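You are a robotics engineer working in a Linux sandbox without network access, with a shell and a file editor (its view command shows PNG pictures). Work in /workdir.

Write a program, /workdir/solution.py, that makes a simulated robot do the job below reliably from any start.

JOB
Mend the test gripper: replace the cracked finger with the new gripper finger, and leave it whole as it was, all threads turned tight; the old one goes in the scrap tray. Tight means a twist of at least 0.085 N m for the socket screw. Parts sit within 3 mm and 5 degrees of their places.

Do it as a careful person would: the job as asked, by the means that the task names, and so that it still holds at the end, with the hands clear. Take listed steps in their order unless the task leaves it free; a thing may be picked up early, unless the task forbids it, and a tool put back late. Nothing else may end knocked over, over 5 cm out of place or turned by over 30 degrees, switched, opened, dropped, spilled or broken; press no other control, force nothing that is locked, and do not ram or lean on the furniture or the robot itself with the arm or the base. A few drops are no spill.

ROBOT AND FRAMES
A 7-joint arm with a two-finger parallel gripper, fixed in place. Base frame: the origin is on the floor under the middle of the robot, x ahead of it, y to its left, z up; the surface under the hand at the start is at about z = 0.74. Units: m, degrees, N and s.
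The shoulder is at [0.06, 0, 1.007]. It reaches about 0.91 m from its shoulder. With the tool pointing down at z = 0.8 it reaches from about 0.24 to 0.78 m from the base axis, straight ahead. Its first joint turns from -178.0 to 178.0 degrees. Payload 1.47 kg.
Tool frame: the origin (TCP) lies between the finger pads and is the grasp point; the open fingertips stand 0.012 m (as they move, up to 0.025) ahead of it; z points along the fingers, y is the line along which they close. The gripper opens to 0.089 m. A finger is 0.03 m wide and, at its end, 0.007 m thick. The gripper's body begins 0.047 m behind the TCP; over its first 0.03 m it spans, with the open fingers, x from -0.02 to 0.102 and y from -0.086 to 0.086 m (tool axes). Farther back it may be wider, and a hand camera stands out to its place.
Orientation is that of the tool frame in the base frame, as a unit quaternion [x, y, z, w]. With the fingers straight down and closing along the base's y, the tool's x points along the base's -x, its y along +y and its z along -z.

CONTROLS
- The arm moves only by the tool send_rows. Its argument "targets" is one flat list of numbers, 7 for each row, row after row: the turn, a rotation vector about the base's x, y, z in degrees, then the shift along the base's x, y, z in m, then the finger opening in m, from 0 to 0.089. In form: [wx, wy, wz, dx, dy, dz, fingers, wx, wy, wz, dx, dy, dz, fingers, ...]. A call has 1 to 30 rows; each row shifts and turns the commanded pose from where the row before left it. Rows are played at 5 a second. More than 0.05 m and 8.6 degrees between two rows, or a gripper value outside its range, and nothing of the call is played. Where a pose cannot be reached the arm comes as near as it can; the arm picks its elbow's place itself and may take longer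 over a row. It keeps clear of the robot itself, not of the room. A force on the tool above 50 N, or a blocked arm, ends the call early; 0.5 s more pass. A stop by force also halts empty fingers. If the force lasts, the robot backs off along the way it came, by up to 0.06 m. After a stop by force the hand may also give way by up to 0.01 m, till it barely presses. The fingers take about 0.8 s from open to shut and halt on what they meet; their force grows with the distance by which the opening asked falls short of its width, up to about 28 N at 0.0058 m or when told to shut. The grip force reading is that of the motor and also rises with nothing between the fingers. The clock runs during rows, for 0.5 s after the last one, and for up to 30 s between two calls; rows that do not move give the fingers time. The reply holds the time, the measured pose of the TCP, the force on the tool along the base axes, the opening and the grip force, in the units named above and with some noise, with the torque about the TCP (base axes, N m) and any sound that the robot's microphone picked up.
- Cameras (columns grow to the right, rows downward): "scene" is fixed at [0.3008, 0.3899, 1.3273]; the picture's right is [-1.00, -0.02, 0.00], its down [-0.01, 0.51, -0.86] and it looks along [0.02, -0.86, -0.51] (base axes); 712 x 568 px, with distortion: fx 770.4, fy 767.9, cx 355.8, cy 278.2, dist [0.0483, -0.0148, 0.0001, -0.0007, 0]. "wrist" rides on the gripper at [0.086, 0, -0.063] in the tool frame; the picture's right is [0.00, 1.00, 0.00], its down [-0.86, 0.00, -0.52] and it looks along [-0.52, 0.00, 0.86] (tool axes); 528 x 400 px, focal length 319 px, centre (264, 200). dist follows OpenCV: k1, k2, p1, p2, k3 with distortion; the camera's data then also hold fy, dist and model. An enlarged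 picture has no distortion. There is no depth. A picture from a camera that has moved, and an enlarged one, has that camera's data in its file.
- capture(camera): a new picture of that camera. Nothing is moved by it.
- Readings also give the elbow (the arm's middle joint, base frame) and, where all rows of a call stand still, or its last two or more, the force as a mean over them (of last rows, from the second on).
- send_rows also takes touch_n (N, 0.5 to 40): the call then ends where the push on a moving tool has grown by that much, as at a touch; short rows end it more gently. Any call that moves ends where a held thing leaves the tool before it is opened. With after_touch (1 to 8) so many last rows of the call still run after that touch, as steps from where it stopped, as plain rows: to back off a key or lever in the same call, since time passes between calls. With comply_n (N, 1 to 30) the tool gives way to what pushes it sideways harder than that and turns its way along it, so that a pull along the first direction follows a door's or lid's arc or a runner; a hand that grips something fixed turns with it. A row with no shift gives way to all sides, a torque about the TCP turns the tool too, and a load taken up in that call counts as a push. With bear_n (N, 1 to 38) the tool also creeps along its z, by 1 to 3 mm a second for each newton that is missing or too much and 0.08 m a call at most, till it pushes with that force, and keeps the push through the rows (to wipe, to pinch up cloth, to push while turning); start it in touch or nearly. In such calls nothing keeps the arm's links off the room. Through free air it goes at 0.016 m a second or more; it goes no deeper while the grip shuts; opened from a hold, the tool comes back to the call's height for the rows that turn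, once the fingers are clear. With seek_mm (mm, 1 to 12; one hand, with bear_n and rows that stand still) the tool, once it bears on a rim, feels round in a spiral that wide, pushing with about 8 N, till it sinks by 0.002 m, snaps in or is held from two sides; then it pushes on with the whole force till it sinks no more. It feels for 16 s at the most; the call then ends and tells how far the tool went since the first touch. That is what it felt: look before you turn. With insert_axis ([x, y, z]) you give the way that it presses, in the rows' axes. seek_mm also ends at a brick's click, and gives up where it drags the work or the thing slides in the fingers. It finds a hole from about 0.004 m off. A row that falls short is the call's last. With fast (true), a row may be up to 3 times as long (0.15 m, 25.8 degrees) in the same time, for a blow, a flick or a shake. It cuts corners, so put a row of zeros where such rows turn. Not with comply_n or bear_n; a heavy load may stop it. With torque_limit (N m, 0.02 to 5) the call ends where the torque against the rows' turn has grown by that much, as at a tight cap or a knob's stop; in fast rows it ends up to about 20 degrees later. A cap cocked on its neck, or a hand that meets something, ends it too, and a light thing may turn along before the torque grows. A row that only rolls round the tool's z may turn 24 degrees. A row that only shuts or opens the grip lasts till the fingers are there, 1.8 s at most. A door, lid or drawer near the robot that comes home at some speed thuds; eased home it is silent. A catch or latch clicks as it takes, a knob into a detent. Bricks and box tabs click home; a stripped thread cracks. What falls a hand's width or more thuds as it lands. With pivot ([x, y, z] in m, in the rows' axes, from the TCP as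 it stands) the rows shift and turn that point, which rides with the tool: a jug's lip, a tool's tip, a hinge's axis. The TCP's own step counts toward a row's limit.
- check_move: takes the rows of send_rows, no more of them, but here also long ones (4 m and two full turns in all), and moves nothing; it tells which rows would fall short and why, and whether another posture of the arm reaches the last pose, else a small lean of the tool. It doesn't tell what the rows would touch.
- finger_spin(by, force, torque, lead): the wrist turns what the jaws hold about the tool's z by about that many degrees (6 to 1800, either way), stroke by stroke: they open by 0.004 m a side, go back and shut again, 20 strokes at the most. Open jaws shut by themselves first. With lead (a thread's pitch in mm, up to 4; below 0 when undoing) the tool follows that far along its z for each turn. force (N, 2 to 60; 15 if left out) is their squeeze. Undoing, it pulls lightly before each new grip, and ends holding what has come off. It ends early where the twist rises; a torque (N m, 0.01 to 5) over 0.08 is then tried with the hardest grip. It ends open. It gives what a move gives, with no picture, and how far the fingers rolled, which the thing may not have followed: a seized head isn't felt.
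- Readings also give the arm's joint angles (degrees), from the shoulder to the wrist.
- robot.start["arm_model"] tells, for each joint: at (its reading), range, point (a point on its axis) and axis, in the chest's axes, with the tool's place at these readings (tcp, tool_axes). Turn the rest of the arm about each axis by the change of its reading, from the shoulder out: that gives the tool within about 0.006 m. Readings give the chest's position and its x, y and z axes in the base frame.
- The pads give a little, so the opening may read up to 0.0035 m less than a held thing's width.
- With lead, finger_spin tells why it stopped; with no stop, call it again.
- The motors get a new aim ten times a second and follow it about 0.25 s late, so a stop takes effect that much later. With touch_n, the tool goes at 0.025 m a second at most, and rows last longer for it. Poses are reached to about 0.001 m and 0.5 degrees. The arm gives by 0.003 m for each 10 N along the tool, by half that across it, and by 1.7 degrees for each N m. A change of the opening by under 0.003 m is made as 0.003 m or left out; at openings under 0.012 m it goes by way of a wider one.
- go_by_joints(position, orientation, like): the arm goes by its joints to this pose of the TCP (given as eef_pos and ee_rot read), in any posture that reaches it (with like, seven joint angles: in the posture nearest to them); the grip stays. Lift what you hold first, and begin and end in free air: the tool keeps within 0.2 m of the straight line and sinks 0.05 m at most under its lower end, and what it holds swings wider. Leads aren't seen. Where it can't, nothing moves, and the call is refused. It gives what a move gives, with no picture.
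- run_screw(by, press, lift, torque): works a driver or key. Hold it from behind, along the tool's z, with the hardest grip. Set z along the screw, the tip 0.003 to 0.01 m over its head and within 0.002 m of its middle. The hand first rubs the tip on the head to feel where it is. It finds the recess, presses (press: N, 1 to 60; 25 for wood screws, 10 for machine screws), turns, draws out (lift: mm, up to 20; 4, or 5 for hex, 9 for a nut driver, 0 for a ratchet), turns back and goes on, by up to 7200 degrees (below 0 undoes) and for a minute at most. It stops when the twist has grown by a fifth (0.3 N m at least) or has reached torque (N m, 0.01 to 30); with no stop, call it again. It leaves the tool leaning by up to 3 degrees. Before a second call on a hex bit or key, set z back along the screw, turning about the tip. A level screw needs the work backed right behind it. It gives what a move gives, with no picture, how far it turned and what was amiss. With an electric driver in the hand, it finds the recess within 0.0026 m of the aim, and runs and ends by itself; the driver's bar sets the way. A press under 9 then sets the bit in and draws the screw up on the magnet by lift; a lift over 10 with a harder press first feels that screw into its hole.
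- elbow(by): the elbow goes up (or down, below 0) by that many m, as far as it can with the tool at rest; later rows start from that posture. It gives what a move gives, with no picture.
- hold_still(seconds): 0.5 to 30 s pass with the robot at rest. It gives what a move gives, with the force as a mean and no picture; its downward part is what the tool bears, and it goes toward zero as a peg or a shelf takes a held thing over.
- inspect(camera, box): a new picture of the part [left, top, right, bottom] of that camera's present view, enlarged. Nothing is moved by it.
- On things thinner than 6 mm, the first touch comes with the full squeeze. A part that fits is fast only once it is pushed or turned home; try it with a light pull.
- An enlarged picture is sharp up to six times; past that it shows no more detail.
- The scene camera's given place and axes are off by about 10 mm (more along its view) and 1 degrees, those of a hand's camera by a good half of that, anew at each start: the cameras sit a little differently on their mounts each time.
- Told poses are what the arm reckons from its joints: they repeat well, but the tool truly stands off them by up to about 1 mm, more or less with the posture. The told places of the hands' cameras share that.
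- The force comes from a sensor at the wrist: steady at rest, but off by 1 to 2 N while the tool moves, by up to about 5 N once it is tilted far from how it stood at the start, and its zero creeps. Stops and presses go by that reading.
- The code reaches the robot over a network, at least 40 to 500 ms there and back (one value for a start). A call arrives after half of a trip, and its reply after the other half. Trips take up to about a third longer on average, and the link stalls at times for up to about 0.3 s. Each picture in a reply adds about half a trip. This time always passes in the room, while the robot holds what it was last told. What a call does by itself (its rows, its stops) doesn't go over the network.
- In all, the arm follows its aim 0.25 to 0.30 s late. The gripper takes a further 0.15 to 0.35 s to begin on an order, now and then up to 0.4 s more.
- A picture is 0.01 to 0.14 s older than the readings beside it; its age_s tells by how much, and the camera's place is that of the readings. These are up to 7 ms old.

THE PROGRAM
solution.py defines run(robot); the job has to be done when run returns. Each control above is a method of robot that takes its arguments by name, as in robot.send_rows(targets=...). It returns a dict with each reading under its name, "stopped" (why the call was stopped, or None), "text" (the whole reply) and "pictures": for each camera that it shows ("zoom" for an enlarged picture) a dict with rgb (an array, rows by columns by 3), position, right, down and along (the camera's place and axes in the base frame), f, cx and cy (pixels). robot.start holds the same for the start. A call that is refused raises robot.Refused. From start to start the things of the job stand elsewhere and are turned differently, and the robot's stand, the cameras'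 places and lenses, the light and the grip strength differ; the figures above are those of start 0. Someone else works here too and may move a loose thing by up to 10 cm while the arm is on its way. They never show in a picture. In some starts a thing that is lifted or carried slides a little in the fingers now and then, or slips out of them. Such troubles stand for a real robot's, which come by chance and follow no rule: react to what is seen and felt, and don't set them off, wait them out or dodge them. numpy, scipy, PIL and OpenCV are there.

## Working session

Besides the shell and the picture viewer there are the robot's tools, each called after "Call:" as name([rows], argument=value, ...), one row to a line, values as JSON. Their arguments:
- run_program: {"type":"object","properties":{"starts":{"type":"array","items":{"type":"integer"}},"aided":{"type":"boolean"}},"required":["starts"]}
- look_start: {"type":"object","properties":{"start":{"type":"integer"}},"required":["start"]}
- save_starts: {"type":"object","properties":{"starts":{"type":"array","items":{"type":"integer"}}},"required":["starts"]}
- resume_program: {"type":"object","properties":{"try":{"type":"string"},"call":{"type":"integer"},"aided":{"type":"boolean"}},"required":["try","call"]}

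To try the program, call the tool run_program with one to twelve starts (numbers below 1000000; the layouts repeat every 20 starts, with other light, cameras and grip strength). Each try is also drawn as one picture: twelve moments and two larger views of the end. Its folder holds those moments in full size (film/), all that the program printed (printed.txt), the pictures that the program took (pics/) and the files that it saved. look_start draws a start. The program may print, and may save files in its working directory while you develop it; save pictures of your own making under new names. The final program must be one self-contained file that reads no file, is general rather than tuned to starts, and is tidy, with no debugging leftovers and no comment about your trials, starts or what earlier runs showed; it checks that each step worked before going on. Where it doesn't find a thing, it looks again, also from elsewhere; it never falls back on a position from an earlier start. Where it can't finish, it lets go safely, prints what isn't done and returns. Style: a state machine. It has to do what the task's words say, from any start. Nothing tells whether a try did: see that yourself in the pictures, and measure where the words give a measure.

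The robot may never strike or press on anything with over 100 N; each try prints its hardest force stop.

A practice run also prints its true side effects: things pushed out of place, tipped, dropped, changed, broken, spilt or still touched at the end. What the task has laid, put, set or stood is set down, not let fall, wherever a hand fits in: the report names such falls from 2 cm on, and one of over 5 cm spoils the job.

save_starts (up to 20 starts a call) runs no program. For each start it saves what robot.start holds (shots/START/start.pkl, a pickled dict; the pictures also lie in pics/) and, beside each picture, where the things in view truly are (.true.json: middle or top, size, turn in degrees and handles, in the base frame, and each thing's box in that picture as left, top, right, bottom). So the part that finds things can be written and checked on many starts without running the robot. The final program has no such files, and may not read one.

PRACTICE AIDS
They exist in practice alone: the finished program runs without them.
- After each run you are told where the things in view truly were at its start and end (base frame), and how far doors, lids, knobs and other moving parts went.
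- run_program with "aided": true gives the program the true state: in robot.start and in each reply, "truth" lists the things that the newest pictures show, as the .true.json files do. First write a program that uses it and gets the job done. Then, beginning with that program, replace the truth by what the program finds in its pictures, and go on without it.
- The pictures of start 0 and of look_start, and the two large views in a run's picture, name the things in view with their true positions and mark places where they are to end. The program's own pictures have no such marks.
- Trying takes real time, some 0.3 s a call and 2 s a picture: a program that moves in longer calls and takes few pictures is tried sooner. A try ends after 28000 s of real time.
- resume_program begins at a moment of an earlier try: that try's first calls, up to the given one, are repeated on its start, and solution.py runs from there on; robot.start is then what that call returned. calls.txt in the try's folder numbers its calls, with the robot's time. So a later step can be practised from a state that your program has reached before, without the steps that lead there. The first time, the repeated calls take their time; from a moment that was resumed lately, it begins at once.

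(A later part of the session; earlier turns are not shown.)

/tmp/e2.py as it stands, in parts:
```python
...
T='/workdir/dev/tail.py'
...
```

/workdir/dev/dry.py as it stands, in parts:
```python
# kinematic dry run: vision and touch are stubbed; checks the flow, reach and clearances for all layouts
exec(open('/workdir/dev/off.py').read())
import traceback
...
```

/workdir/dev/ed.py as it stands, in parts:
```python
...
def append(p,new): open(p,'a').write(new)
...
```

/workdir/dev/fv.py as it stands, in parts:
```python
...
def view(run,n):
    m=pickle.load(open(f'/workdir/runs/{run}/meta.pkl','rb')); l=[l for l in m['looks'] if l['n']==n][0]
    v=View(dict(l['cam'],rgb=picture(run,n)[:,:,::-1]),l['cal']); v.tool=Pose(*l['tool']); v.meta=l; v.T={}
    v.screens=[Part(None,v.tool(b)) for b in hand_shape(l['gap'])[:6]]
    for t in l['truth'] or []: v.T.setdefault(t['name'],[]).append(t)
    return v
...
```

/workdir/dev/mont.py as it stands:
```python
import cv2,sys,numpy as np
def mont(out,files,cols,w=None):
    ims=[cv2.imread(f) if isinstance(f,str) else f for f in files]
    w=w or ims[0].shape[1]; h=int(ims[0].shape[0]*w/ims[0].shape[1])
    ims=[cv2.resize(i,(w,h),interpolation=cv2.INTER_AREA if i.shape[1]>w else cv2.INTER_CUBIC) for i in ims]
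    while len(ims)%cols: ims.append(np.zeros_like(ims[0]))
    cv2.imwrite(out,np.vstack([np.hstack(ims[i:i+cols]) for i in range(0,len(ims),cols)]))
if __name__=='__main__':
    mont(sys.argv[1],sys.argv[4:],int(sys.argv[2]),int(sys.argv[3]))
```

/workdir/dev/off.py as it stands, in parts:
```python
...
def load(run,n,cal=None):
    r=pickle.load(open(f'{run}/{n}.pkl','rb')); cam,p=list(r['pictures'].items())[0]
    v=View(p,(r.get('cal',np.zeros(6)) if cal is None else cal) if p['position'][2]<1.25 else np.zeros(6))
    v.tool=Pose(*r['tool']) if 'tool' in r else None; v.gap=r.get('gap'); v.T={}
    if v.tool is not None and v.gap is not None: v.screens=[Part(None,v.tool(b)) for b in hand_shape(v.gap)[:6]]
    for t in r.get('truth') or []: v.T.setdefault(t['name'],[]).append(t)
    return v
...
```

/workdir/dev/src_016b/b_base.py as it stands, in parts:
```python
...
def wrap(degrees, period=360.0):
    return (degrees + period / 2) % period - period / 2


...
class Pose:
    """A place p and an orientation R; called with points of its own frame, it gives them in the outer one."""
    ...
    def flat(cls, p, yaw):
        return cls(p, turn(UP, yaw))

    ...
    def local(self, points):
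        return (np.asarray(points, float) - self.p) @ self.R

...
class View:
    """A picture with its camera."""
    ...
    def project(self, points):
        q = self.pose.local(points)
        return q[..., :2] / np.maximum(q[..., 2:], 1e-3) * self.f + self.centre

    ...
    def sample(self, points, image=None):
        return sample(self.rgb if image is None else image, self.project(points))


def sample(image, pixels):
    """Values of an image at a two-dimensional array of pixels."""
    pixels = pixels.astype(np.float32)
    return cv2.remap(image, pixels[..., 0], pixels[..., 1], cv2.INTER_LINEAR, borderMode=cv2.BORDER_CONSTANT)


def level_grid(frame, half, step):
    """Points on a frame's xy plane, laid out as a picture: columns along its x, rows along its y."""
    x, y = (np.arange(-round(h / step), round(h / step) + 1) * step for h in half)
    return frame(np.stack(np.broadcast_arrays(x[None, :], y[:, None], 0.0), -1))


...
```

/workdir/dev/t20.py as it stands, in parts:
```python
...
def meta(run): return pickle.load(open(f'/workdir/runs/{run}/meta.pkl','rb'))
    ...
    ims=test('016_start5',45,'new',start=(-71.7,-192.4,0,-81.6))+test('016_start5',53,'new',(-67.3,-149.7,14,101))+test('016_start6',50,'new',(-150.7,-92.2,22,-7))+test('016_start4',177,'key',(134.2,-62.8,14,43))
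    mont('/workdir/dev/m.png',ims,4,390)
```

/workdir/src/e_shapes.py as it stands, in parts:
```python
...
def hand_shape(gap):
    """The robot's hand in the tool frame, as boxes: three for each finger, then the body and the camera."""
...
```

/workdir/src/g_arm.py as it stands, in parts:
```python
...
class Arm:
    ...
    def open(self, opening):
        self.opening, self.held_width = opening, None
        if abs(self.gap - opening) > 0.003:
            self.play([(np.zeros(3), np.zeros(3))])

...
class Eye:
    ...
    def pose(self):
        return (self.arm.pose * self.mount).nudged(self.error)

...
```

```bash
cd /workdir; W=10 python3 dev/lg.py 018_start5 256 273 | cut -c1-140; cat > /tmp/c.py <<'P'
__name__='x'
exec(open('/workdir/dev/fv.py').read())
run='018_start5'
L=[json.loads(l) for l in open(f'runs/{run}/log.jsonl')]
m=pickle.load(open(f'runs/{run}/meta.pkl','rb')); F=Pose(*[l['frame'] for l in m['looks'] if l['frame']][-1])
for n in (256,259,262,265,268,321):
    r=L[n-1]['reply']; T=Pose(r['eef_pos'],Rotation.from_quat(r['ee_rot']).as_matrix())
    print(n,np.round(F.local(T.p)*1000),round(wrap(T.yaw-F.yaw)),[np.round(F.local(T(b))[:,1].min()*1000) for b in hand_shape(0.01)[6:]],np.round(F.local(T(0,0,-0.269))*1000),np.round(F.local(r['elbow'])*1000),np.round(np.array(r['ft_force'])@F.R,1))
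P
python3 /tmp/c.py; ls runs/018_start5/film
```

```text
256 insert_screw t418.1 r18  p[468.3, 130.3, 810.9] y-74 F[-0.1, 0.9, -0.1] T[-0.15, 0.0, -0.01] g9.6 
259 insert_screw t420.0 r4  p[491.4, 134.4, 807.1] y-75 F[-8.6, 3.9, 0.7] T[-0.54, -0.83, -0.68] g9.6 
260 insert_screw t420.8 r1  p[494.8, 136.9, 799.7] y-74 F[-10.2, 10.0, 3.6] T[-1.31, -1.06, -0.62] g9.6 
261 insert_screw t421.7 r1  p[493.9, 136.6, 799.5] y-73 F[-11.1, 12.7, 3.5] T[-1.49, -1.2, -0.64] g9.6 
262 insert_screw t422.5 r1  p[493.9, 136.1, 799.0] y-73 F[-12.7, 15.5, 3.2] T[-1.72, -1.34, -0.63] g9.6 
263 insert_screw t423.3 r1  p[493.0, 135.5, 798.8] y-73 F[-12.7, 18.2, 1.4] T[-1.81, -1.31, -0.51] g9.6 
264 insert_screw t424.2 r1  p[493.4, 135.2, 798.4] y-73 F[-13.5, 19.3, 1.8] T[-1.99, -1.32, -0.53] g9.6 
265 insert_screw t426.2 r10 touc=3 afte=1 p[494.1, 134.7, 800.3] y-73 F[-1.0, 1.5, -0.8] T[-0.15, -0.09, -0.09] g9.6 a touch in
266 insert_screw t428.3 r11 touc=3 afte=1 p[493.2, 133.7, 800.9] y-73 F[-3.0, 5.0, -2.8] T[-0.3, -0.2, -0.13] g9.6 a touch in
267 insert_screw t430.4 r11 touc=3 afte=1 p[493.4, 134.2, 803.3] y-73 F[-2.0, 2.8, -1.8] T[-0.18, -0.15, -0.07] g9.6 a touch in
268 insert_screw t432.4 r12 touc=3 afte=1 p[492.5, 133.7, 804.5] y-73 F[-1.8, 4.1, -2.0] T[-0.23, -0.07, -0.07] g9.6 a touch in
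269 insert_screw t434.4 r12 touc=3 afte=1 p[493.9, 134.6, 805.6] y-73 F[-3.7, 4.7, -3.4] T[-0.2, -0.22, -0.2] g9.6 a touch in
270 insert_screw t436.2 r13 touc=3 afte=1 p[492.2, 133.2, 808.7] y-73 F[-1.2, 3.5, -1.7] T[-0.27, -0.07, -0.01] g9.6 a touch in
271 insert_screw t438.0 r14 touc=3 afte=1 p[492.1, 133.5, 811.9] y-73 F[-1.0, 1.9, -1.5] T[-0.17, -0.07, -0.04] g9.6 a touch in
272 insert_screw t438.9 r1  p[492.6, 133.7, 823.8] y-73 F[-1.9, 2.4, -1.2] T[-0.21, -0.17, -0.09] g9.6 
273 insert_screw t440.3 r4  p[469.4, 130.0, 810.6] y-74 F[-0.2, 0.8, -0.4] T[-0.12, -0.02, 0.0] g9.6 
256 [-155. -223.   71.] -119 [np.float64(-271.0), np.float64(-323.0), np.float64(-280.0)] [-155. -224.  340.] [-439.  -36.  549.] [ 0.6  0.7 -0.1]
259 [-136. -236.   67.] -120 [np.float64(-284.0), np.float64(-335.0), np.float64(-292.0)] [-136. -232.  336.] [-417.  -34.  540.] [-3.2  8.9  0.7]
262 [-133. -237.   59.] -119 [np.float64(-283.0), np.float64(-336.0), np.float64(-291.0)] [-132. -227.  328.] [-407.  -31.  537.] [ 2.2 19.9  3.2]
265 [-134. -238.   60.] -118 [np.float64(-283.0), np.float64(-336.0), np.float64(-290.0)] [-132. -225.  329.] [-409.  -31.  537.] [ 0.4  1.8 -0.8]
268 [-135. -238.   64.] -118 [np.float64(-283.0), np.float64(-336.0), np.float64(-290.0)] [-133. -224.  333.] [-414.  -32.  539.] [ 1.7  4.2 -2. ]
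321 [-135. -237.   36.] -118 [np.float64(-281.0), np.float64(-335.0), np.float64(-288.0)] [-132. -222.  305.] [-395.  -33.  530.] [0.6 0.9 0. ]
00_0s.png
01_32s.png
02_70s.png
03_95s.png
04_142s.png
05_202s.png
06_279s.png
07_392s.png
08_539s.png
09_633s.png
10_743s.png
11_861s.png
```

```bash
cd /workdir; cat > /tmp/h.py <<'P'
exec(open('/workdir/dev/off.py').read())
ims=[]
for f in sorted(glob.glob('shots/*/start.pkl')):
    s=pickle.load(open(f,'rb')); p=s['pictures']['scene']; v=View(p); T=Pose(s['eef_pos'],Rotation.from_quat(s['ee_rot']).as_matrix())
    px=v.project(T(np.concatenate(hand_shape(0.089))))
    if (px>15).all() and (px<[700,560]).all():
        S=3; im=cv2.resize(p['rgb'][:,:,::-1],None,fx=S,fy=S,interpolation=cv2.INTER_CUBIC)
        for b in hand_shape(0.089):
            h=cv2.convexHull(np.int32(v.project(T(b))*S)); cv2.polylines(im,[h],True,(0,255,255),1)
        c=np.int32(v.project(T(0.03,0,-0.07))*S); im=cv2.copyMakeBorder(im,400,400,400,400,0)[c[1]+100:c[1]+700,c[0]+100:c[0]+700].copy()
        d=T.local(v.pose.p); cv2.putText(im,f"{f.split('/')[1]} {np.round(d,2)}",(5,25),0,0.7,(255,0,255),2); ims.append(im)
print(len(ims)); mont('/workdir/dev/m.png',ims[:6],3,500)
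P
python3 /tmp/h.py
```

```text
2
```

View /workdir/dev/m.png

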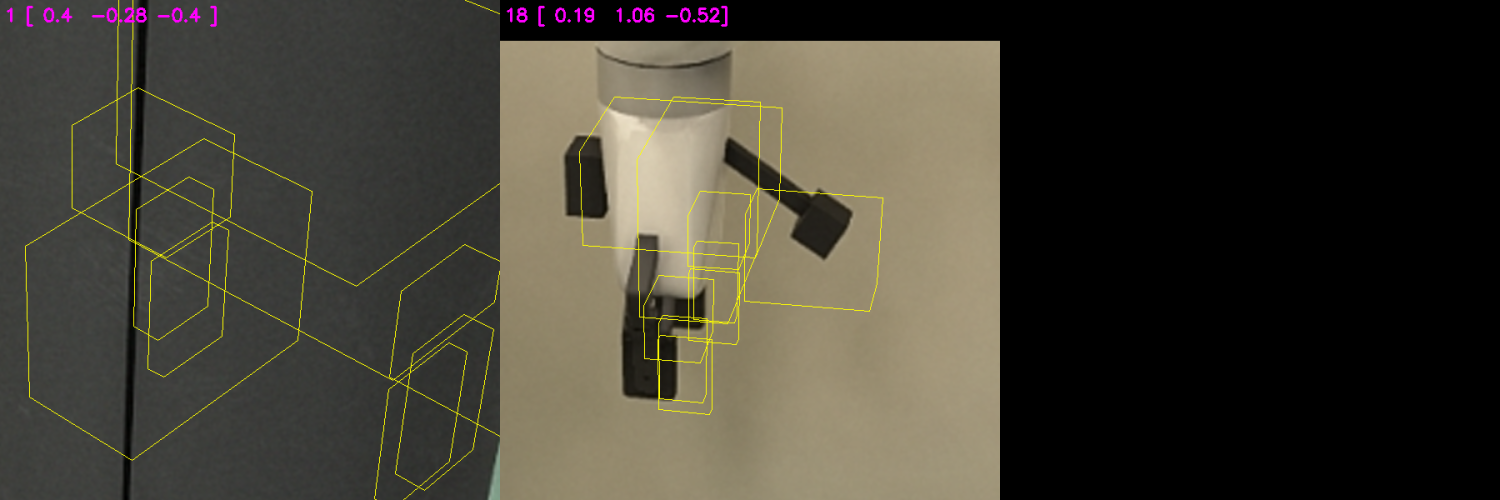

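```bash
cd /workdir; cat > /tmp/h.py <<'P'
__name__='x'
exec(open('/workdir/dev/fv.py').read())
ims=[]
for run in ['018_start%d'%i for i in (2,4,5,9,15,17,19,26,41,43)]+['015_start7','015_start10']:
    m=pickle.load(open(f'runs/{run}/meta.pkl','rb')); F=Pose(*[l['frame'] for l in m['looks'] if l['frame']][-1])
    n=[l['n'] for l in m['looks'] if l['tag']=='survey'][1]; v=view(run,n)
    g=level_grid(F*Pose.flat([-0.02,-0.3,0],0),(0.26,0.12),0.001); im=np.uint8(v.sample(g))[:,:,::-1].copy()
    for vv,c in((-0.33,(0,0,255)),(-0.35,(0,255,255))):
        y=int(round((vv+0.42)*1000)); cv2.line(im,(0,y),(60,y),c,1); cv2.line(im,(230,y),(260,y),c,1); cv2.line(im,(440,y),(520,y),c,1)
    cv2.putText(im,run,(5,230),0,0.6,(255,0,255),2); ims.append(im)
mont('/workdir/dev/m.png',ims,3,520)
P
python3 /tmp/h.py
```

```text
(no output)
```

View /workdir/dev/m.png

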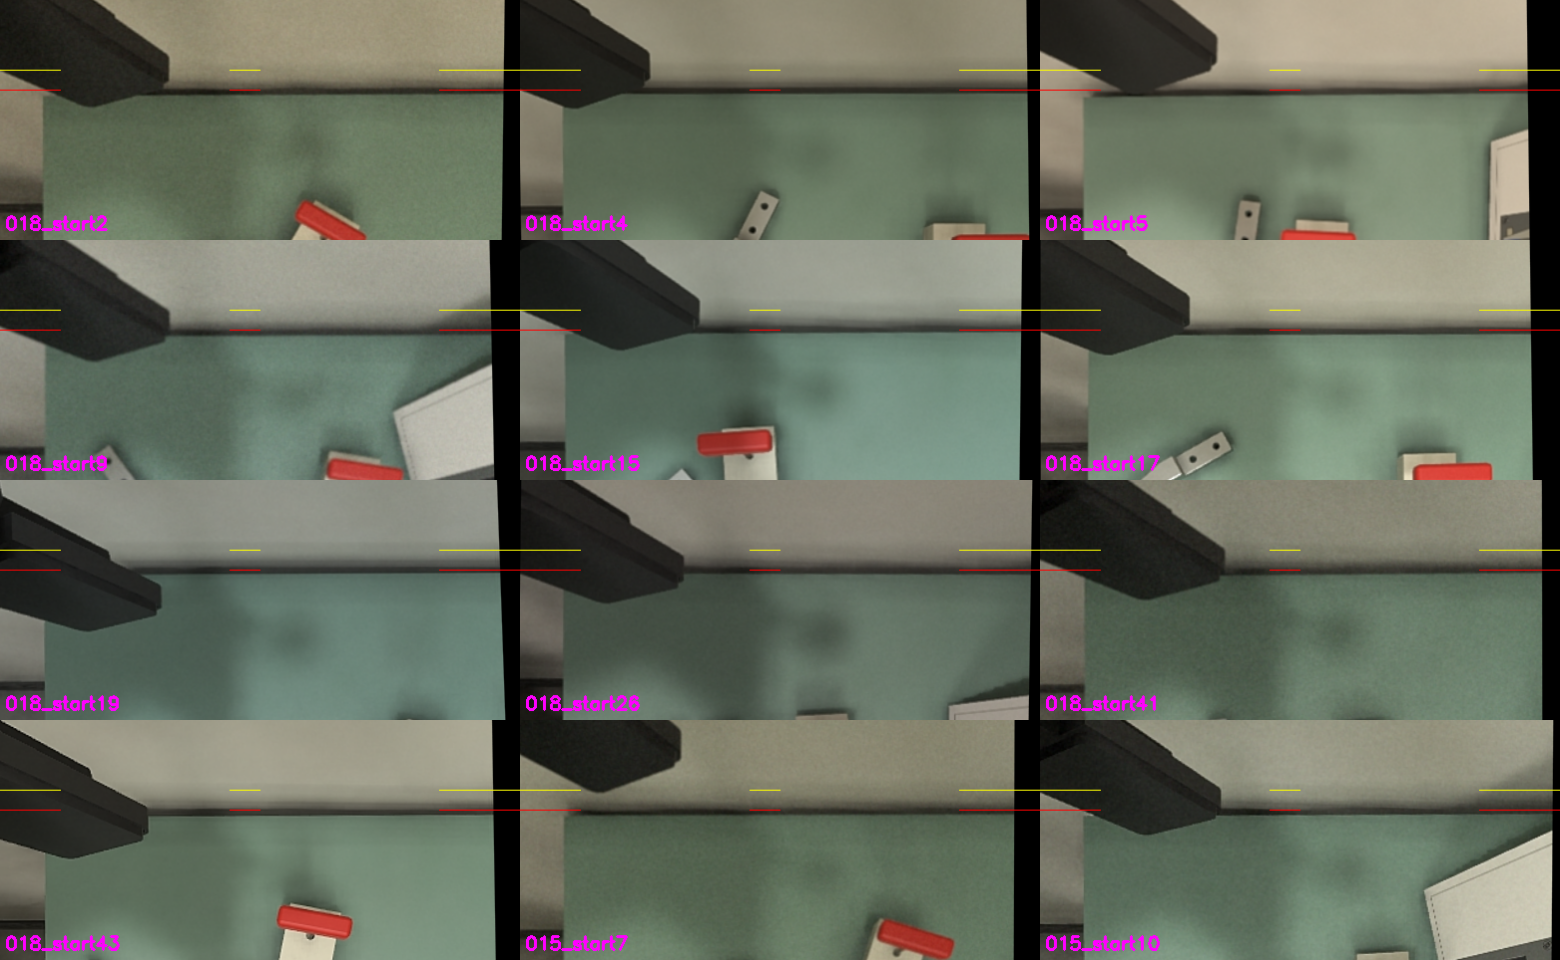

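```bash
cd /workdir; grep -n -B6 -A22 "was not where" runs/018_start4/notes.txt | cut -c1-150 | grep -v "stroke\|swing"; python3 - <<'P'
import json
last=None
for l in open('/workdir/runs/018_start4/log.jsonl'):
    e=json.loads(l)
    for t in e['reply'].get('truth',[]) or []:
        if t['name']=='tool block' and t['centre']!=last: last=t['centre']; print(e['n'],e['tag'],t['centre'],t['yaw'],e['reply'].get('eef_pos'),e['reply'].get('ft_force'))
P
```

```text
55-[162 t284]    key_place astray
56-[162 t284] FETCH_STRAY
57-[168 t295]    take the hex key hold [-39.9, -0.0, 84.7] [24.1, 0.0] pitch 20 true centre [-14.7, -0.5, 37.1]
58-[169 t296] STOW_KEY
59-[175 t306]   search cream 0.97
60-[175 t306]    find the key's block [146.0, -121.3, 0.0] y-88.2 q[np.float64(0.9), np.float64(1.0)]
61:[175 t306] !! Trouble the key's block was not where it had been q1.00 s0.97
62-[175 t306] STOW_KEY
63-[177 t310]    confirm the key's block [145.1, -121.5, 0.0] y-88.4 q0.98
64-[179 t310]    fit_held [-23.9, -0.9, 86.5] was [-39.9, -0.0, 84.7] lean [15.5, -0.0] q0.89 true centre [-13.8, -2.0, 43.8]
65-[184 t317]    probe 5.0
66-[185 t319]    probe 6.1
67-[186 t322]    probe -9.4
68-[189 t327] CHECK_THING
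69-[195 t336]    locate the hex key mid [138.8, -148.0, 54.8] true [142.2, -146.6, 57.0] tilt 4 up [-0.01, -0.01, 1.0] y1.6 q1.00
70-[195 t336]    key_place block
71-[195 t336] TAKE_SCREW
72-[204 t354]    measure_screws [[-0.4, 0.2, 4.1], [-0.4, -0.5, 2.8]]  yaw -44.89
73-[209 t364]    take the front screw hold [-2.8, 0.0, 36.9] [-0.0, -0.0] pitch 0 true centre [-2.5, -0.8, 26.0]
74-[210 t365] INSERT_SCREW
75-[212 t368]    confirm the new finger [-40.2, -199.8, 0.0] y-63.1 q0.95
76-[213 t368]    fit_held [-4.0, -0.1, 36.9] was [-2.8, 0.0, 36.9] lean [1.7, -0.0] q0.86 true centre [-3.2, -0.6, 25.8]
77-[216 t374]    probe -12.8
78-[217 t374]    confirm the new finger [-40.2, -199.8, 0.0] y-63.1 q0.98
79-[219 t377] CHECK_THING
80-[225 t387]    locate the front screw mid [-45.9, -189.4, 10.4] true [-45.9, -188.7, 10.0] tilt 0 up [0.0, 0.0, 1.0] y-63.1 q0.93
81-[225 t387]    screw_place new finger
82-[225 t387] TAKE_SCREW
83-[233 t405]    measure_screws [[-0.2, -0.4, 3.9]]  yaw -44.89
2 find_gripper [0.333, -0.69, 0.756] -135.0 [0.285, -0.4321, 1.0797] [-0.2, 0.3, -0.2]
155 stow_key [0.333, -0.689, 0.756] -136.0 [0.3081, -0.6965, 0.8513] [-0.3, -0.1, -0.4]
168 fetch_stray [0.344, -0.679, 0.758] -136.0 [0.3196, -0.7058, 0.8374] [-0.2, 0.0, -0.2]
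169 fetch_stray [0.344, -0.676, 0.756] -133.0 [0.3194, -0.7058, 0.8526] [0.8, 0.2, -1.1]
187 stow_key [0.343, -0.676, 0.756] -134.0 [0.324, -0.6956, 0.8422] [0.3, 0.2, 0.2]
453 stow_key [0.344, -0.676, 0.756] -134.0 [0.3207, -0.6852, 0.8585] [-0.4, 0.0, -0.6]
```

```bash
cd /workdir; sed -n 44,56p runs/018_start4/notes.txt | cut -c1-160; W=60 python3 dev/lg.py 018_start4 152 169 hex block | cut -c1-250; grep -h "locate the hex key" runs/01[78]*/notes.txt | grep -v "tilt [89]" | sed 's/.*mid//' | python3 -c "
import sys,re,numpy as np
for l in sys.stdin:
    a=re.findall(r'\[([^]]*)\]',l); 
    if len(a)<3: continue
    m,t,u=[np.array(eval(x)) for x in a[:3]]; print(np.round(m-t,1),l.split('tilt')[1][:28],end=' | ')
"
```

```text
[132 t234]    stroke stiff False turned 1354 tip [-0.3, -0.4, 0.1] F[-0.4, 0.7, 2.5] T0.01
[136 t241]    see_standing_key lean [-0.1, 0.6] s0.97 q0.89 true tilt 0
[139 t246]    stroke stiff False turned 1535 tip [-0.2, 0.3, 0.0] F[-1.4, 1.6, 3.7] T0.0
[143 t252]    see_standing_key lean [-0.3, 0.3] s0.97 q0.88 true tilt 0
[146 t259]    stroke stiff False turned 1898 tip [-0.1, -0.6, -0.4] F[-0.7, 0.1, 3.6] T0.0
[147 t260] STOW_KEY
[149 t266]    confirm the key's block [146.7, -138.5, 0.0] y-90.6 q0.95
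[151 t266]    fit_held [0.3, -0.7, 93.5] was [0.2, -0.0, 93.5] lean [0.3, -0.0] q0.89 true centre [-0.9, -1.6, 43.2]
[154 t272]    probe -9.8
[157 t276] CHECK_THING
[162 t284]    locate the hex key mid [142.6, -152.7, 55.6] true [146.4, -160.7, 57.0] tilt 4 up [-0.11, 0.14, 0.98] y1.9 q0.93
[162 t284]    key_place astray
[162 t284] FETCH_STRAY
152 stow_key t268.0 r3  p[307.9, -696.3, 876.1] y-45 F[0.0, 0.2, -0.8] T[-0.04, 0.0, 0.01] g15.6 |hex k [311, -701, 833] y-136 t8 |tool  [333, -690, 756] y-135 t0 
153 stow_key t268.9 r1  p[309.1, -696.5, 876.6] y-45 F[-0.1, 0.1, -0.6] T[-0.02, -0.02, 0.02] g15.6 |hex k [312, -701, 834] y-135 t8 |tool  [333, -690, 756] y-135 t0 
154 stow_key t271.6 r10 touc=3 afte=1 p[309.1, -697.2, 857.8] y-45 F[0.0, 0.2, -0.7] T[-0.03, 0.0, 0.02] g15.6 |hex k [312, -702, 815] y-135 t8 |tool  [333, -690, 756] y-136 t0 
155 stow_key t273.5 r7 touc=5 p[308.1, -696.5, 851.3] y-45 F[-0.3, -0.1, -0.4] T[0.02, 0.03, 0.0] g15.6 |hex k [311, -701, 809] y-135 t9 |tool  [333, -689, 756] y-136 t1 stopped in row 6: the force on the tool changed by as much a
156 stow_key t275.1 r1  p[308.2, -696.5, 851.9] y-45 F[-0.1, 0.3, -0.2] T[-0.04, -0.01, 0.02] g22.4 |hex k [317, -706, 797] y-134 t4 |tool  [333, -689, 756] y-136 t0 
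157 stow_key t276.5 r3  p[306.1, -689.2, 900.8] y-45 F[0.0, 0.1, -0.1] T[-0.02, 0.0, 0.02] g22.4 |hex k [317, -706, 797] y-134 t4 |tool  [333, -689, 756] y-136 t0 
158 check_thing t278.0 r1  p[306.1, -689.2, 901.3] y-45 F[0.1, 0.2, -0.2] T[-0.01, 0.01, 0.01] g88.8 |hex k [317, -706, 797] y-134 t4 |tool  [333, -689, 756] y-136 t0 
159 check_thing t280.0 r6  p[267.4, -681.8, 958.9] y-30 F[0.7, -0.1, -0.8] T[0.01, 0.06, 0.01] g88.8 |hex k [317, -706, 797] y-134 t4 |tool  [333, -689, 756] y-136 t0 
161 check_thing t283.6 r13  p[333.3, -658.2, 956.6] y-110 F[-0.3, -0.3, -0.4] T[0.03, -0.03, 0.02] g88.8 |hex k [317, -706, 797] y-134 t4 |tool  [333, -689, 756] y-136 t0 
163 fetch_stray t287.0 r1  p[332.7, -658.4, 956.9] y-110 F[-0.3, -0.1, 0.1] T[0.04, -0.04, 0.03] g31.2 |hex k [317, -706, 797] y-134 t4 |tool  [333, -689, 756] y-136 t0 
164 fetch_stray t289.9 r11  p[318.8, -705.9, 876.7] y-47 F[0.6, 0.5, -0.8] T[-0.08, 0.05, -0.02] g31.2 |hex k [317, -706, 797] y-134 t4 |tool  [333, -689, 756] y-136 t0 
165 fetch_stray t290.9 r1  p[319.2, -704.7, 856.9] y-47 F[0.8, 0.1, -0.8] T[-0.04, 0.08, 0.0] g31.2 |hex k [317, -706, 797] y-134 t4 |tool  [333, -689, 756] y-136 t0 
166 fetch_stray t291.8 r1  p[319.4, -705.6, 856.3] y-47 F[0.7, 0.1, -0.5] T[-0.03, 0.08, -0.01] g31.2 |hex k [317, -706, 797] y-134 t4 |tool  [333, -689, 756] y-136 t0 
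167 fetch_stray t293.4 r5 touc=4 p[319.8, -705.5, 837.1] y-46 F[0.6, 0.1, -0.7] T[-0.03, 0.06, 0.0] g31.2 |hex k [317, -706, 797] y-134 t4 |tool  [333, -689, 756] y-136 t0 
168 fetch_stray t294.9 r1  p[319.6, -705.8, 837.4] y-47 F[-0.2, 0.0, -0.2] T[-0.14, 0.16, 0.0] g15.6 |hex k [322, -700, 798] y-134 t7 |tool  [344, -679, 758] y-136 t2 
169 fetch_stray t296.4 r4 touc=9 p[319.4, -705.8, 852.6] y-47 F[0.8, 0.2, -1.1] T[-0.04, 0.07, 0.0] g15.6 |hex k [323, -700, 813] y-134 t7 |tool  [344, -676, 756] y-133 t0 
[-1.6  1.  -4.1]  3 up [-0.0, 0.0, 1.0] y172. | [-0.2  4.  -1. ]  4 up [0.0, 0.02, 1.0] y-8.0 | [ 0.3 -0.7 -0.8]  2 up [0.01, -0.02, 1.0] y17 | [ 0.  -0.5 -1.1]  0 up [0.0, -0.0, 1.0] y-4.8 | [ 1.3  1.3 -0.1]  3 up [0.02, 0.03, 1.0] y178 | [ 1.6  0.1 -0.1]  3 up [0.04, -0.02, 1.0] y17 | [-0.8  2.7 -1.3]  3 up [0.0, 0.0, 1.0] y16.4  | [-1.3  1.6 -1.7]  2 up [0.0, 0.0, 1.0] y-163. | [-0.3 -1.  -1.5]  0 up [-0.01, -0.02, 1.0] y3 | [ 0.  -0.7 -1.5]  0 up [0.0, 0.01, 1.0] y-150 | [ 1.5 -0.4 -1.2]  0 up [0.01, 0.0, 1.0] y-2.9 | [ 1.9 -0.4 -1.2]  2 up [0.04, -0.0, 1.0] y-2. | [ 2.9  1.  -3.3]  4 up [-0.0, -0.01, 1.0] y-1 | [ 1.8 -1.6 -1.9]  2 up [0.0, -0.0, 1.0] y-150 | [ 0.6  2.9 -2.3]  4 up [0.0, -0.02, 1.0] y173 | [-2.  -1.3 -2.8]  3 up [0.0, 0.0, 1.0] y178.9 | [ 0.4 -0.7 -0.5]  0 up [-0.01, -0.0, 1.0] y-1 | [-0.1 -0.2 -0.4]  2 up [-0.03, -0.01, 1.0] y2 | [ 0.1  0.5 -0.6]  0 up [-0.0, 0.01, 1.0] y176 | [-0.4  0.6 -0.7]  0 up [0.0, -0.01, 1.0] y-3. | [-0.7  2.  -1.3]  3 up [0.04, 0.02, 1.0] y9.4 | [-0.1  1.4 -1. ]  0 up [0.0, -0.02, 1.0] y-17 | [ 0.7 -0.3 -0.7]  0 up [0.0, -0.0, 1.0] y-3.8 | [ 1.  -0.4 -1. ]  0 up [0.0, 0.0, 1.0] y177.3 | [ 0.7  1.2 -0.1]  2 up [0.01, 0.02, 1.0] y178 | [0.9 1.2 0.1]  3 up [0.06, 0.0, 1.0] y-1.7 | [-0.3  2.1  0. ]  2 up [-0.0, -0.0, 1.0] y16.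 | [ 0.1 -1.3 -1. ]  0 up [0.0, -0.02, 1.0] y30. | [ 0.6 -1.4 -1.3]  0 up [-0.0, 0.02, 1.0] y-15 | [ 1.6 -0.2 -0.9]  2 up [-0.05, 0.01, 1.0] y17 | [ 2.3 -0.7 -0.4]  0 up [0.01, -0.01, 1.0] y-3 | [ 1.9 -0.8 -0.9]  2 up [-0.03, 0.01, 1.0] y-3 | [-3.8  8.  -1.4]  4 up [-0.11, 0.14, 0.98] y1 | [-3.4 -1.4 -2.2]  4 up [-0.01, -0.01, 1.0] y1 | [ 2.5  0.6 -1.6]  4 up [0.0, 0.02, 1.0] y179. | [-2.1  1.3 -2.6]  3 up [-0.0, -0.0, 1.0] y173 | [-0.7 -0.9 -0.5]  2 up [0.02, -0.01, 1.0] y30 | [-1.2 -0.4 -0.9]  1 up [0.02, 0.01, 1.0] y-14 | [ 0.9 -0.3 -0.7]  0 up [-0.01, -0.01, 1.0] y- | [-0.2 -0.4 -1. ]  1 up [0.03, 0.0, 1.0] y10.5 | [ 2.8 -0.8 -3.1]  3 up [-0.0, -0.02, 1.0] y-0 | [ 0.4  2.6 -1.8]  3 up [-0.0, -0.03, 1.0] y17 | [ 0.7 -1.2 -0.6]  3 up [0.01, -0.04, 1.0] y-1 | [ 0.9 -1.1 -0.4]  3 up [-0.03, 0.02, 1.0] y1. | [ 0.   1.3 -1. ]  0 up [-0.0, -0.02, 1.0] y-1 | [-0.3  1.6 -1.1]  0 up [0.0, 0.03, 1.0] y9.6  | 
```

```bash
cd /workdir; ls; wc -l src/*.py; cat src/a_head.py src/b_base.py src/g_arm.py
```

```text
__pycache__
dev
pics
runs
shots
solution.py
src
start0
   60 src/a_head.py
  128 src/b_base.py
   52 src/c_cal.py
  164 src/d_fit.py
  122 src/e_shapes.py
   69 src/f_find.py
  195 src/g_arm.py
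  424 src/h_place.py
   82 src/h_zgrips.py
  152 src/i_key.py
  503 src/j_job.py
 1951 total
"""Mends the test gripper: its cracked finger is swapped for the new one.

Both screws are undone with the hex key and moved over into the new finger, the cracked finger goes into the scrap
tray, the new one is laid in its channel, and the screws are turned tight. Lengths are in m, angles in degrees.
"""
from collections import Counter, namedtuple
from functools import cache, partial
from itertools import islice, product

import cv2
import numpy as np
from scipy.optimize import least_squares
from scipy.spatial import ConvexHull
from scipy.spatial.transform import Rotation

BENCH = 0.74            # height of the bench top
BENCH_EDGE = -0.21      # how far the bench surely reaches in front of the test gripper's screws
CHANNEL = 0.028         # floor of the finger's channel, over the bench
TANG = 0.010            # thickness of a finger where the screws go through it
HOLES = (-0.013, 0.013)  # where they do, along the finger
FINGER_WIDTH = 0.020
SCREW_LENGTH, HEAD, HEAD_WIDTH, SHANK_WIDTH = 0.021, 0.006, 0.010, 0.006
SOCKET = 0.0037         # how deep the key goes into a screw
PITCH = 0.001
THREAD = 1800           # a screw's turn from seated to free
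KEY_LENGTH = 0.093      # from the tip to the middle of the handle
HANDLE_LENGTH, HANDLE_WIDTH, HANDLE_HEIGHT, SHAFT_WIDTH = 0.056, 0.016, 0.018, 0.005
KEY_REST = 0.006        # the tip's height when the key stands in its block
BLOCK_TOP, KEY_HOLE = 0.032, 0.026
TIGHT = 0.2             # N m, well above the twist that is asked for
OPEN, SHUT = 0.089, 0.0
FINGERTIP = 0.025       # ahead of the TCP, with the hand nearly shut
PAD = 0.015             # half the width of a pad
PLAY, SNUG = 0.015, 0.007   # how much wider than a thing the hand opens for it: as a rule, and at the least
ROOM = 0.004            # the hand keeps this far from the sides of things
HOVER = 0.011           # a held thing stays this far over things until it is lowered by feel
BACK_OFF = 0.003
WRIST_LIMIT = 170
WRIST_BACK, STRETCH = 0.269, 0.722   # the wrist lies this far behind the TCP, and this far from the shoulder at most
SEAT = BENCH + CHANNEL + TANG + HEAD    # top of a seated screw
FREE = THREAD / 360 * PITCH             # how much higher a free one stands


class Trouble(Exception):
    """A step did not go as planned."""


class Dropped(Trouble):
    """The thing in the hand is gone."""



def first(candidates, test):
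    return next((candidate for candidate in candidates if test(candidate)), None)


def sure(choice):
    if choice is None:
        raise Trouble("the hand cannot get there")
    return choice

# ---------------------------------------------------------------- geometry

UP = np.array([0.0, 0.0, 1.0])


def unit(v):
    return np.asarray(v, float) / np.linalg.norm(v)


def turn(axis, degrees):
    """Rotation matrix about an axis."""
    return Rotation.from_rotvec(unit(axis) * degrees, degrees=True).as_matrix()


def turn_between(start, end):
    """Rotation vector, in degrees, from one orientation to another."""
    return Rotation.from_matrix(end @ start.T).as_rotvec(degrees=True)


def heading(v):
    return float(np.degrees(np.arctan2(v[1], v[0])))


def wrap(degrees, period=360.0):
    return (degrees + period / 2) % period - period / 2


def tool_down(yaw, pitch=0.0):
    """Fingers down, tool x heading along yaw; a pitch above 0 swings the fingers towards that heading."""
    return turn(UP, yaw) @ np.diag([1.0, -1.0, -1.0]) @ turn([0, 1, 0], pitch)


class Pose:
    """A place p and an orientation R; called with points of its own frame, it gives them in the outer one."""

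    def __init__(self, p, R):
        self.p, self.R = np.array(p, float), np.array(R, float)

    @classmethod
    def flat(cls, p, yaw):
        return cls(p, turn(UP, yaw))

    def __call__(self, *points):
        return np.asarray(points if len(points) == 3 else points[0], float) @ self.R.T + self.p

    def __mul__(self, inner):
        return Pose(self(inner.p), self.R @ inner.R)

    def inverse(self):
        return Pose(-self.p @ self.R, self.R.T)

    def local(self, points):
        return (np.asarray(points, float) - self.p) @ self.R

    def shifted(self, by):
        return Pose(self.p + by, self.R)

    def nudged(self, six):
        """Turned (radians) and shifted in its own axes."""
        return self * Pose(six[3:6], Rotation.from_rotvec(six[:3]).as_matrix())

    @property
    def yaw(self):
        return heading(self.R[:, 0])


def holding(point, ahead, yaw, pitch=0.0):
    """The tool's pose that brings a point of the tool frame to a point of the room."""
    R = tool_down(yaw, pitch)
    return Pose(point - R @ ahead, R)


class View:
    """A picture with its camera."""

    def __init__(self, picture, mount_error=np.zeros(6)):
        self.rgb = np.ascontiguousarray(picture["rgb"]).astype(np.float32)
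        self.f = float(picture["f"])
        self.centre = np.array([picture["cx"], picture["cy"]], float)
        axes = np.column_stack([picture["right"], picture["down"], picture["along"]])
        self.told = Pose(picture["position"], Rotation.from_matrix(axes).as_matrix())
        self.pose = self.told.nudged(mount_error)
        self.screens = []       # solids that hide what is behind them
        self.earlier = None     # an earlier view from the same place

    def project(self, points):
        q = self.pose.local(points)
        return q[..., :2] / np.maximum(q[..., 2:], 1e-3) * self.f + self.centre

    def ray(self, pixels):
        q = (np.asarray(pixels, float) - self.centre) / self.f
        return np.concatenate([q, np.ones(q.shape[:-1] + (1,))], -1) @ self.pose.R.T

    def on_level(self, pixels, z):
        ray = self.ray(pixels)
        return self.pose.p + ray * (z - self.pose.p[2]) / ray[..., 2:]

    def shows(self, points):
        """Which points lie in the picture, and not behind a screen."""
        pixels = self.project(points)
        inside = np.all((pixels > 3) & (pixels < np.array(self.rgb.shape[1::-1]) - 4), axis=-1)
        for part in self.screens:
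            inside &= ~part.hides(points, self.pose.p)
        return inside

    def sample(self, points, image=None):
        return sample(self.rgb if image is None else image, self.project(points))


def sample(image, pixels):
    """Values of an image at a two-dimensional array of pixels."""
    pixels = pixels.astype(np.float32)
    return cv2.remap(image, pixels[..., 0], pixels[..., 1], cv2.INTER_LINEAR, borderMode=cv2.BORDER_CONSTANT)


def level_grid(frame, half, step):
    """Points on a frame's xy plane, laid out as a picture: columns along its x, rows along its y."""
    x, y = (np.arange(-round(h / step), round(h / step) + 1) * step for h in half)
    return frame(np.stack(np.broadcast_arrays(x[None, :], y[:, None], 0.0), -1))


def grey(rgb):
    return rgb @ np.float32([0.3, 0.5, 0.2])


def blur(image, sigma):
    return cv2.GaussianBlur(image, (0, 0), sigma)

# ---------------------------------------------------------------- the arm and its camera

class Arm:
    """Moves the tool. Raises when a move ends in a way that was not asked for."""

    def __init__(self, robot):
        self.robot, start, model = robot, robot.start, robot.start["arm_model"]
        chest = Pose(start["chest position"], np.transpose(start["chest axes"]))
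        self.joints = list(zip(chest(np.array(model["point"])), np.array(model["axis"]) @ chest.R.T, model["at"]))
        self.limits, self.shoulder = np.transpose(model["range"]), np.array([*self.joints[0][0][:2], self.joints[1][0][2]])
        self.home = chest * Pose(model["tcp"], Rotation.from_matrix(np.transpose(model["tool_axes"])).as_matrix())
        self.opening = min(OPEN, start["finger_gap"])
        self.held_width = None
        self.gearing = 1.0      # the tool's turn for each degree of the wrist; the elbow makes up the rest
        self.note(start)

    def note(self, reply, aim=None):
        """Takes in a reply. Rows start from the commanded pose, so that is kept track of beside the measured one."""
        self.pose = Pose(reply["eef_pos"], Rotation.from_quat(reply["ee_rot"]).as_matrix())
        self.force, self.torque = np.array(reply["ft_force"]), np.array(reply["wrist_torque"])
        self.gap, self.elbow = reply["finger_gap"], np.array(reply["elbow"])
        self.upper_arm, self.wrist = reply["joint angles"][2], reply["joint angles"][6]
        if aim is None or np.linalg.norm(aim.p - self.pose.p) > 0.0015:
            self.aim = self.pose
        else:
            halfway = Rotation.from_rotvec(turn_between(aim.R, self.pose.R) / 2, degrees=True).as_matrix()
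            self.aim = Pose((aim.p + self.pose.p) / 2, halfway @ aim.R)

    def play(self, steps, **options):
        """Plays steps of (turn, shift); tells whether a stop that was asked for ended them."""
        if len(steps) > 30:
            return self.play(steps[:30], **options) or self.play(steps[30:], **options)
        targets = [float(value) for spin, shift in steps for value in (*spin, *shift, self.opening)]
        reply, aim = self.robot.send_rows(targets=targets, **options), self.aim
        for spin, shift in steps:
            aim = Pose(aim.p + shift, Rotation.from_rotvec(spin, degrees=True).as_matrix() @ aim.R)
        stop = reply["stopped"] or ""
        self.note(reply, None if stop or "bear_n" in options else aim)
        if self.held_width and ("left the tool" in stop or self.gap < self.held_width - 0.0035):
            raise Dropped("it slipped out of the fingers")
        if "out of reach" in reply["text"]:
            raise Trouble("a pose was out of reach")
        if stop and "asked" not in stop:
            raise Trouble(stop)
        return bool(stop)

    def bearing(self, point):
        return heading(np.asarray(point) - self.shoulder)

    def within_reach(self, pose):
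        """A pose, drawn in towards the robot if the arm is too short for it."""
        wrist = pose(0, 0, -WRIST_BACK) - self.shoulder
        outward, beyond = unit(wrist * [1, 1, 0]), np.hypot(*wrist[:2]) - np.sqrt(STRETCH ** 2 - wrist[2] ** 2)
        if beyond < -0.04:
            return pose
        nearer = (pose.shifted(-by * outward) for by in max(0.0, beyond) + np.arange(0, 0.05, 0.004))
        return first(nearer, lambda pose: self.posture(pose.shifted(0.002 * outward)) is not None) or pose

    def path(self, start, goal, step):
        """Poses along a straight line, one for each row; the wrist turns the way that keeps it in its range."""
        swing = wrap(goal.yaw - start.yaw)
        if abs(swing) > 8:
            before, after = self.bearing(start.p), self.bearing(goal.p)
            wound = self.wrist if start is self.aim else 0
            swing = wrap(after - before) - wrap(after - goal.yaw) + wound + wrap(before - start.yaw - wound)
        lean = turn(UP, -start.yaw) @ start.R
        tilt = turn_between(lean, turn(UP, -goal.yaw) @ goal.R)
        rows = max(np.linalg.norm(goal.p - start.p) / step, np.hypot(swing, np.linalg.norm(tilt)) / 7.5, 1)
        poses = [Pose(start.p + share * (goal.p - start.p), turn(UP, start.yaw + share * swing)
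                      @ Rotation.from_rotvec(share * tilt, degrees=True).as_matrix() @ lean)
                 for share in np.linspace(0, 1, int(np.ceil(rows)) + 1)]
        return [self.within_reach(pose) for pose in poses]

    def move(self, *goals, step=0.03, touch=None):
        """Goes straight from pose to pose; with touch (N), tells whether it met something on the way."""
        poses = [self.aim]
        for goal in goals:
            poses += self.path(poses[-1], goal, step)[1:]
        steps = [(turn_between(a.R, b.R), b.p - a.p) for a, b in zip(poses, poses[1:])]
        return self.play(steps, **({"touch_n": touch} if touch else {}))

    def shift(self, by, step=0.02, touch=None):
        return self.move(self.aim.shifted(by), step=step, touch=touch)

    def probe(self, aside, down):
        """Steps aside, goes down to a touch, and backs off it."""
        rows, still = int(down / 0.003) + 1, np.zeros(3)
        steps = [(still, aside)] + [(still, -down / rows * UP)] * rows + [(still, BACK_OFF * UP)]
        return self.play(steps, touch_n=3, after_touch=1)

    def settle(self, goal, point=(0, 0, 0)):
        """Goes to a pose nearby, bringing a point of the tool frame as exactly as the joints' steps allow."""
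        self.move(goal, step=0.02)
        for _ in range(4):
            miss = (goal(point) - self.pose(point)) * [1, 1, 0]
            if np.linalg.norm(miss) < 0.0005:
                break
            self.shift(0.7 * miss)

    def twist(self, degrees, per_row, **options):
        """Turns about the vertical, anticlockwise from above; rows over 8 degrees need an upright tool."""
        rows, wrist = int(np.ceil(abs(degrees) / per_row)) or 1, self.wrist
        axis = UP if per_row <= 8 else -self.aim.R[:, 2]
        stopped = self.play([(axis * degrees / rows, np.zeros(3))] * rows, **options)
        if abs(self.wrist - wrist) > 140 and not stopped:
            self.gearing = float(np.clip(abs(degrees / (self.wrist - wrist)), 1, 1.08))
        return stopped

    def wrist_room(self, sense):
        """How far the tool can still turn, anticlockwise (+1) or clockwise (-1)."""
        return (WRIST_LIMIT + sense * self.wrist) * self.gearing

    def grip(self, width):
        """Shuts the hand; tells whether it then holds something of that width."""
        self.opening = SHUT
        self.play([(np.zeros(3), np.zeros(3))])
        self.held_width = width if -0.003 < self.gap - width < 0.002 else None
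        return self.held_width is not None

    def open(self, opening):
        self.opening, self.held_width = opening, None
        if abs(self.gap - opening) > 0.003:
            self.play([(np.zeros(3), np.zeros(3))])

    def raise_elbow(self):
        """Brings the elbow back up if it has wandered to the side; the tool stays."""
        side = unit(np.cross(UP, self.pose(0, 0, -WRIST_BACK) - self.shoulder))
        if abs((self.elbow - self.shoulder) @ side) > 0.05:
            self.note(self.robot.elbow(by=0.3))

    def unwind(self, goal):
        """Goes to a pose high over the bench, ending with the elbow up and the forearm untwisted."""
        self.play([(np.zeros(3), (goal.p - self.aim.p) / 20)] * 20)
        bearing = self.bearing(goal.p)
        like = [bearing, 0.0, 0.0, 105.0, 0.0, 75.0, wrap(bearing - goal.yaw)]
        self.note(self.robot.go_by_joints(position=goal.p.tolist(), like=like,
                                          orientation=Rotation.from_matrix(goal.R).as_quat().tolist()))

    def posture(self, goal):
        """Joint angles that reach a pose with the elbow up, or None."""
        bearing = self.bearing(goal.p)
        angles = np.array([bearing, 10, 0, 115, 0, 55, wrap(bearing - goal.yaw)])
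        ease = np.array([1, 1, 0.1, 1, 1, 1, 1])
        for _ in range(25):
            link, axes = Pose(np.zeros(3), np.eye(3)), []
            for (point, axis, zero), angle in zip(self.joints, angles):
                axes.append((link(point), link.R @ axis))
                swing = turn(axis, angle - zero)
                link = link * Pose(point - swing @ point, swing)
            tool = link * self.home
            miss = np.r_[goal.p - tool.p, 0.3 * np.radians(turn_between(tool.R, goal.R))]
            if np.linalg.norm(miss) < 0.0005:
                return angles
            slopes = np.column_stack([np.r_[np.cross(axis, tool.p - point), 0.3 * axis] for point, axis in axes]) * ease
            change = np.degrees(slopes.T @ np.linalg.solve(slopes @ slopes.T + 1e-4 * np.eye(6), miss)) * ease
            angles = np.clip(angles + change * min(1, 25 / np.abs(change).max()), *self.limits)
        return None

    def reaches(self, *goals):
        """Whether the poses can be taken with some reach to spare and the wrist well away from lying straight."""
        for goal in goals:
            angles = self.posture(goal.shifted(turn(UP, self.bearing(goal.p)) @ [0.006, 0, 0]))
            if angles is None or angles[5] < 10 or abs(angles[4]) > 75 or abs(angles[6]) > WRIST_LIMIT - 1:
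                return False
        return True


class Eye:
    """The hand's camera."""

    def __init__(self, robot, arm):
        self.robot, self.arm = robot, arm
        self.whole = View(robot.start["pictures"]["wrist"])
        self.mount = arm.pose.inverse() * self.whole.told
        self.error = np.zeros(6)

    @property
    def pose(self):
        return (self.arm.pose * self.mount).nudged(self.error)

    def look(self, at=None, width=None):
        """A new view: the whole picture, or an enlarged one that spans `width` at a point."""
        if at is None:
            picture = self.robot.capture(camera="wrist")["pictures"]["wrist"]
        else:
            self.whole.pose = self.pose
            full = np.array(self.whole.rgb.shape[1::-1])
            size = full * np.clip(width / self.whole.pose.local(at)[2] * self.whole.f / full[0], 1 / 6, 0.95)
            corner = np.clip(self.whole.project(at) - size / 2, 0, full - size)
            frame = [int(value) for value in (*corner, *(corner + size))]
            picture = self.robot.inspect(camera="wrist", box=frame)["pictures"]["zoom"]
        view = View(picture, self.error)
        view.screens = [Part(None, self.arm.pose(corners)) for corners in hand_shape(self.arm.gap)[:6]]
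        return view
```

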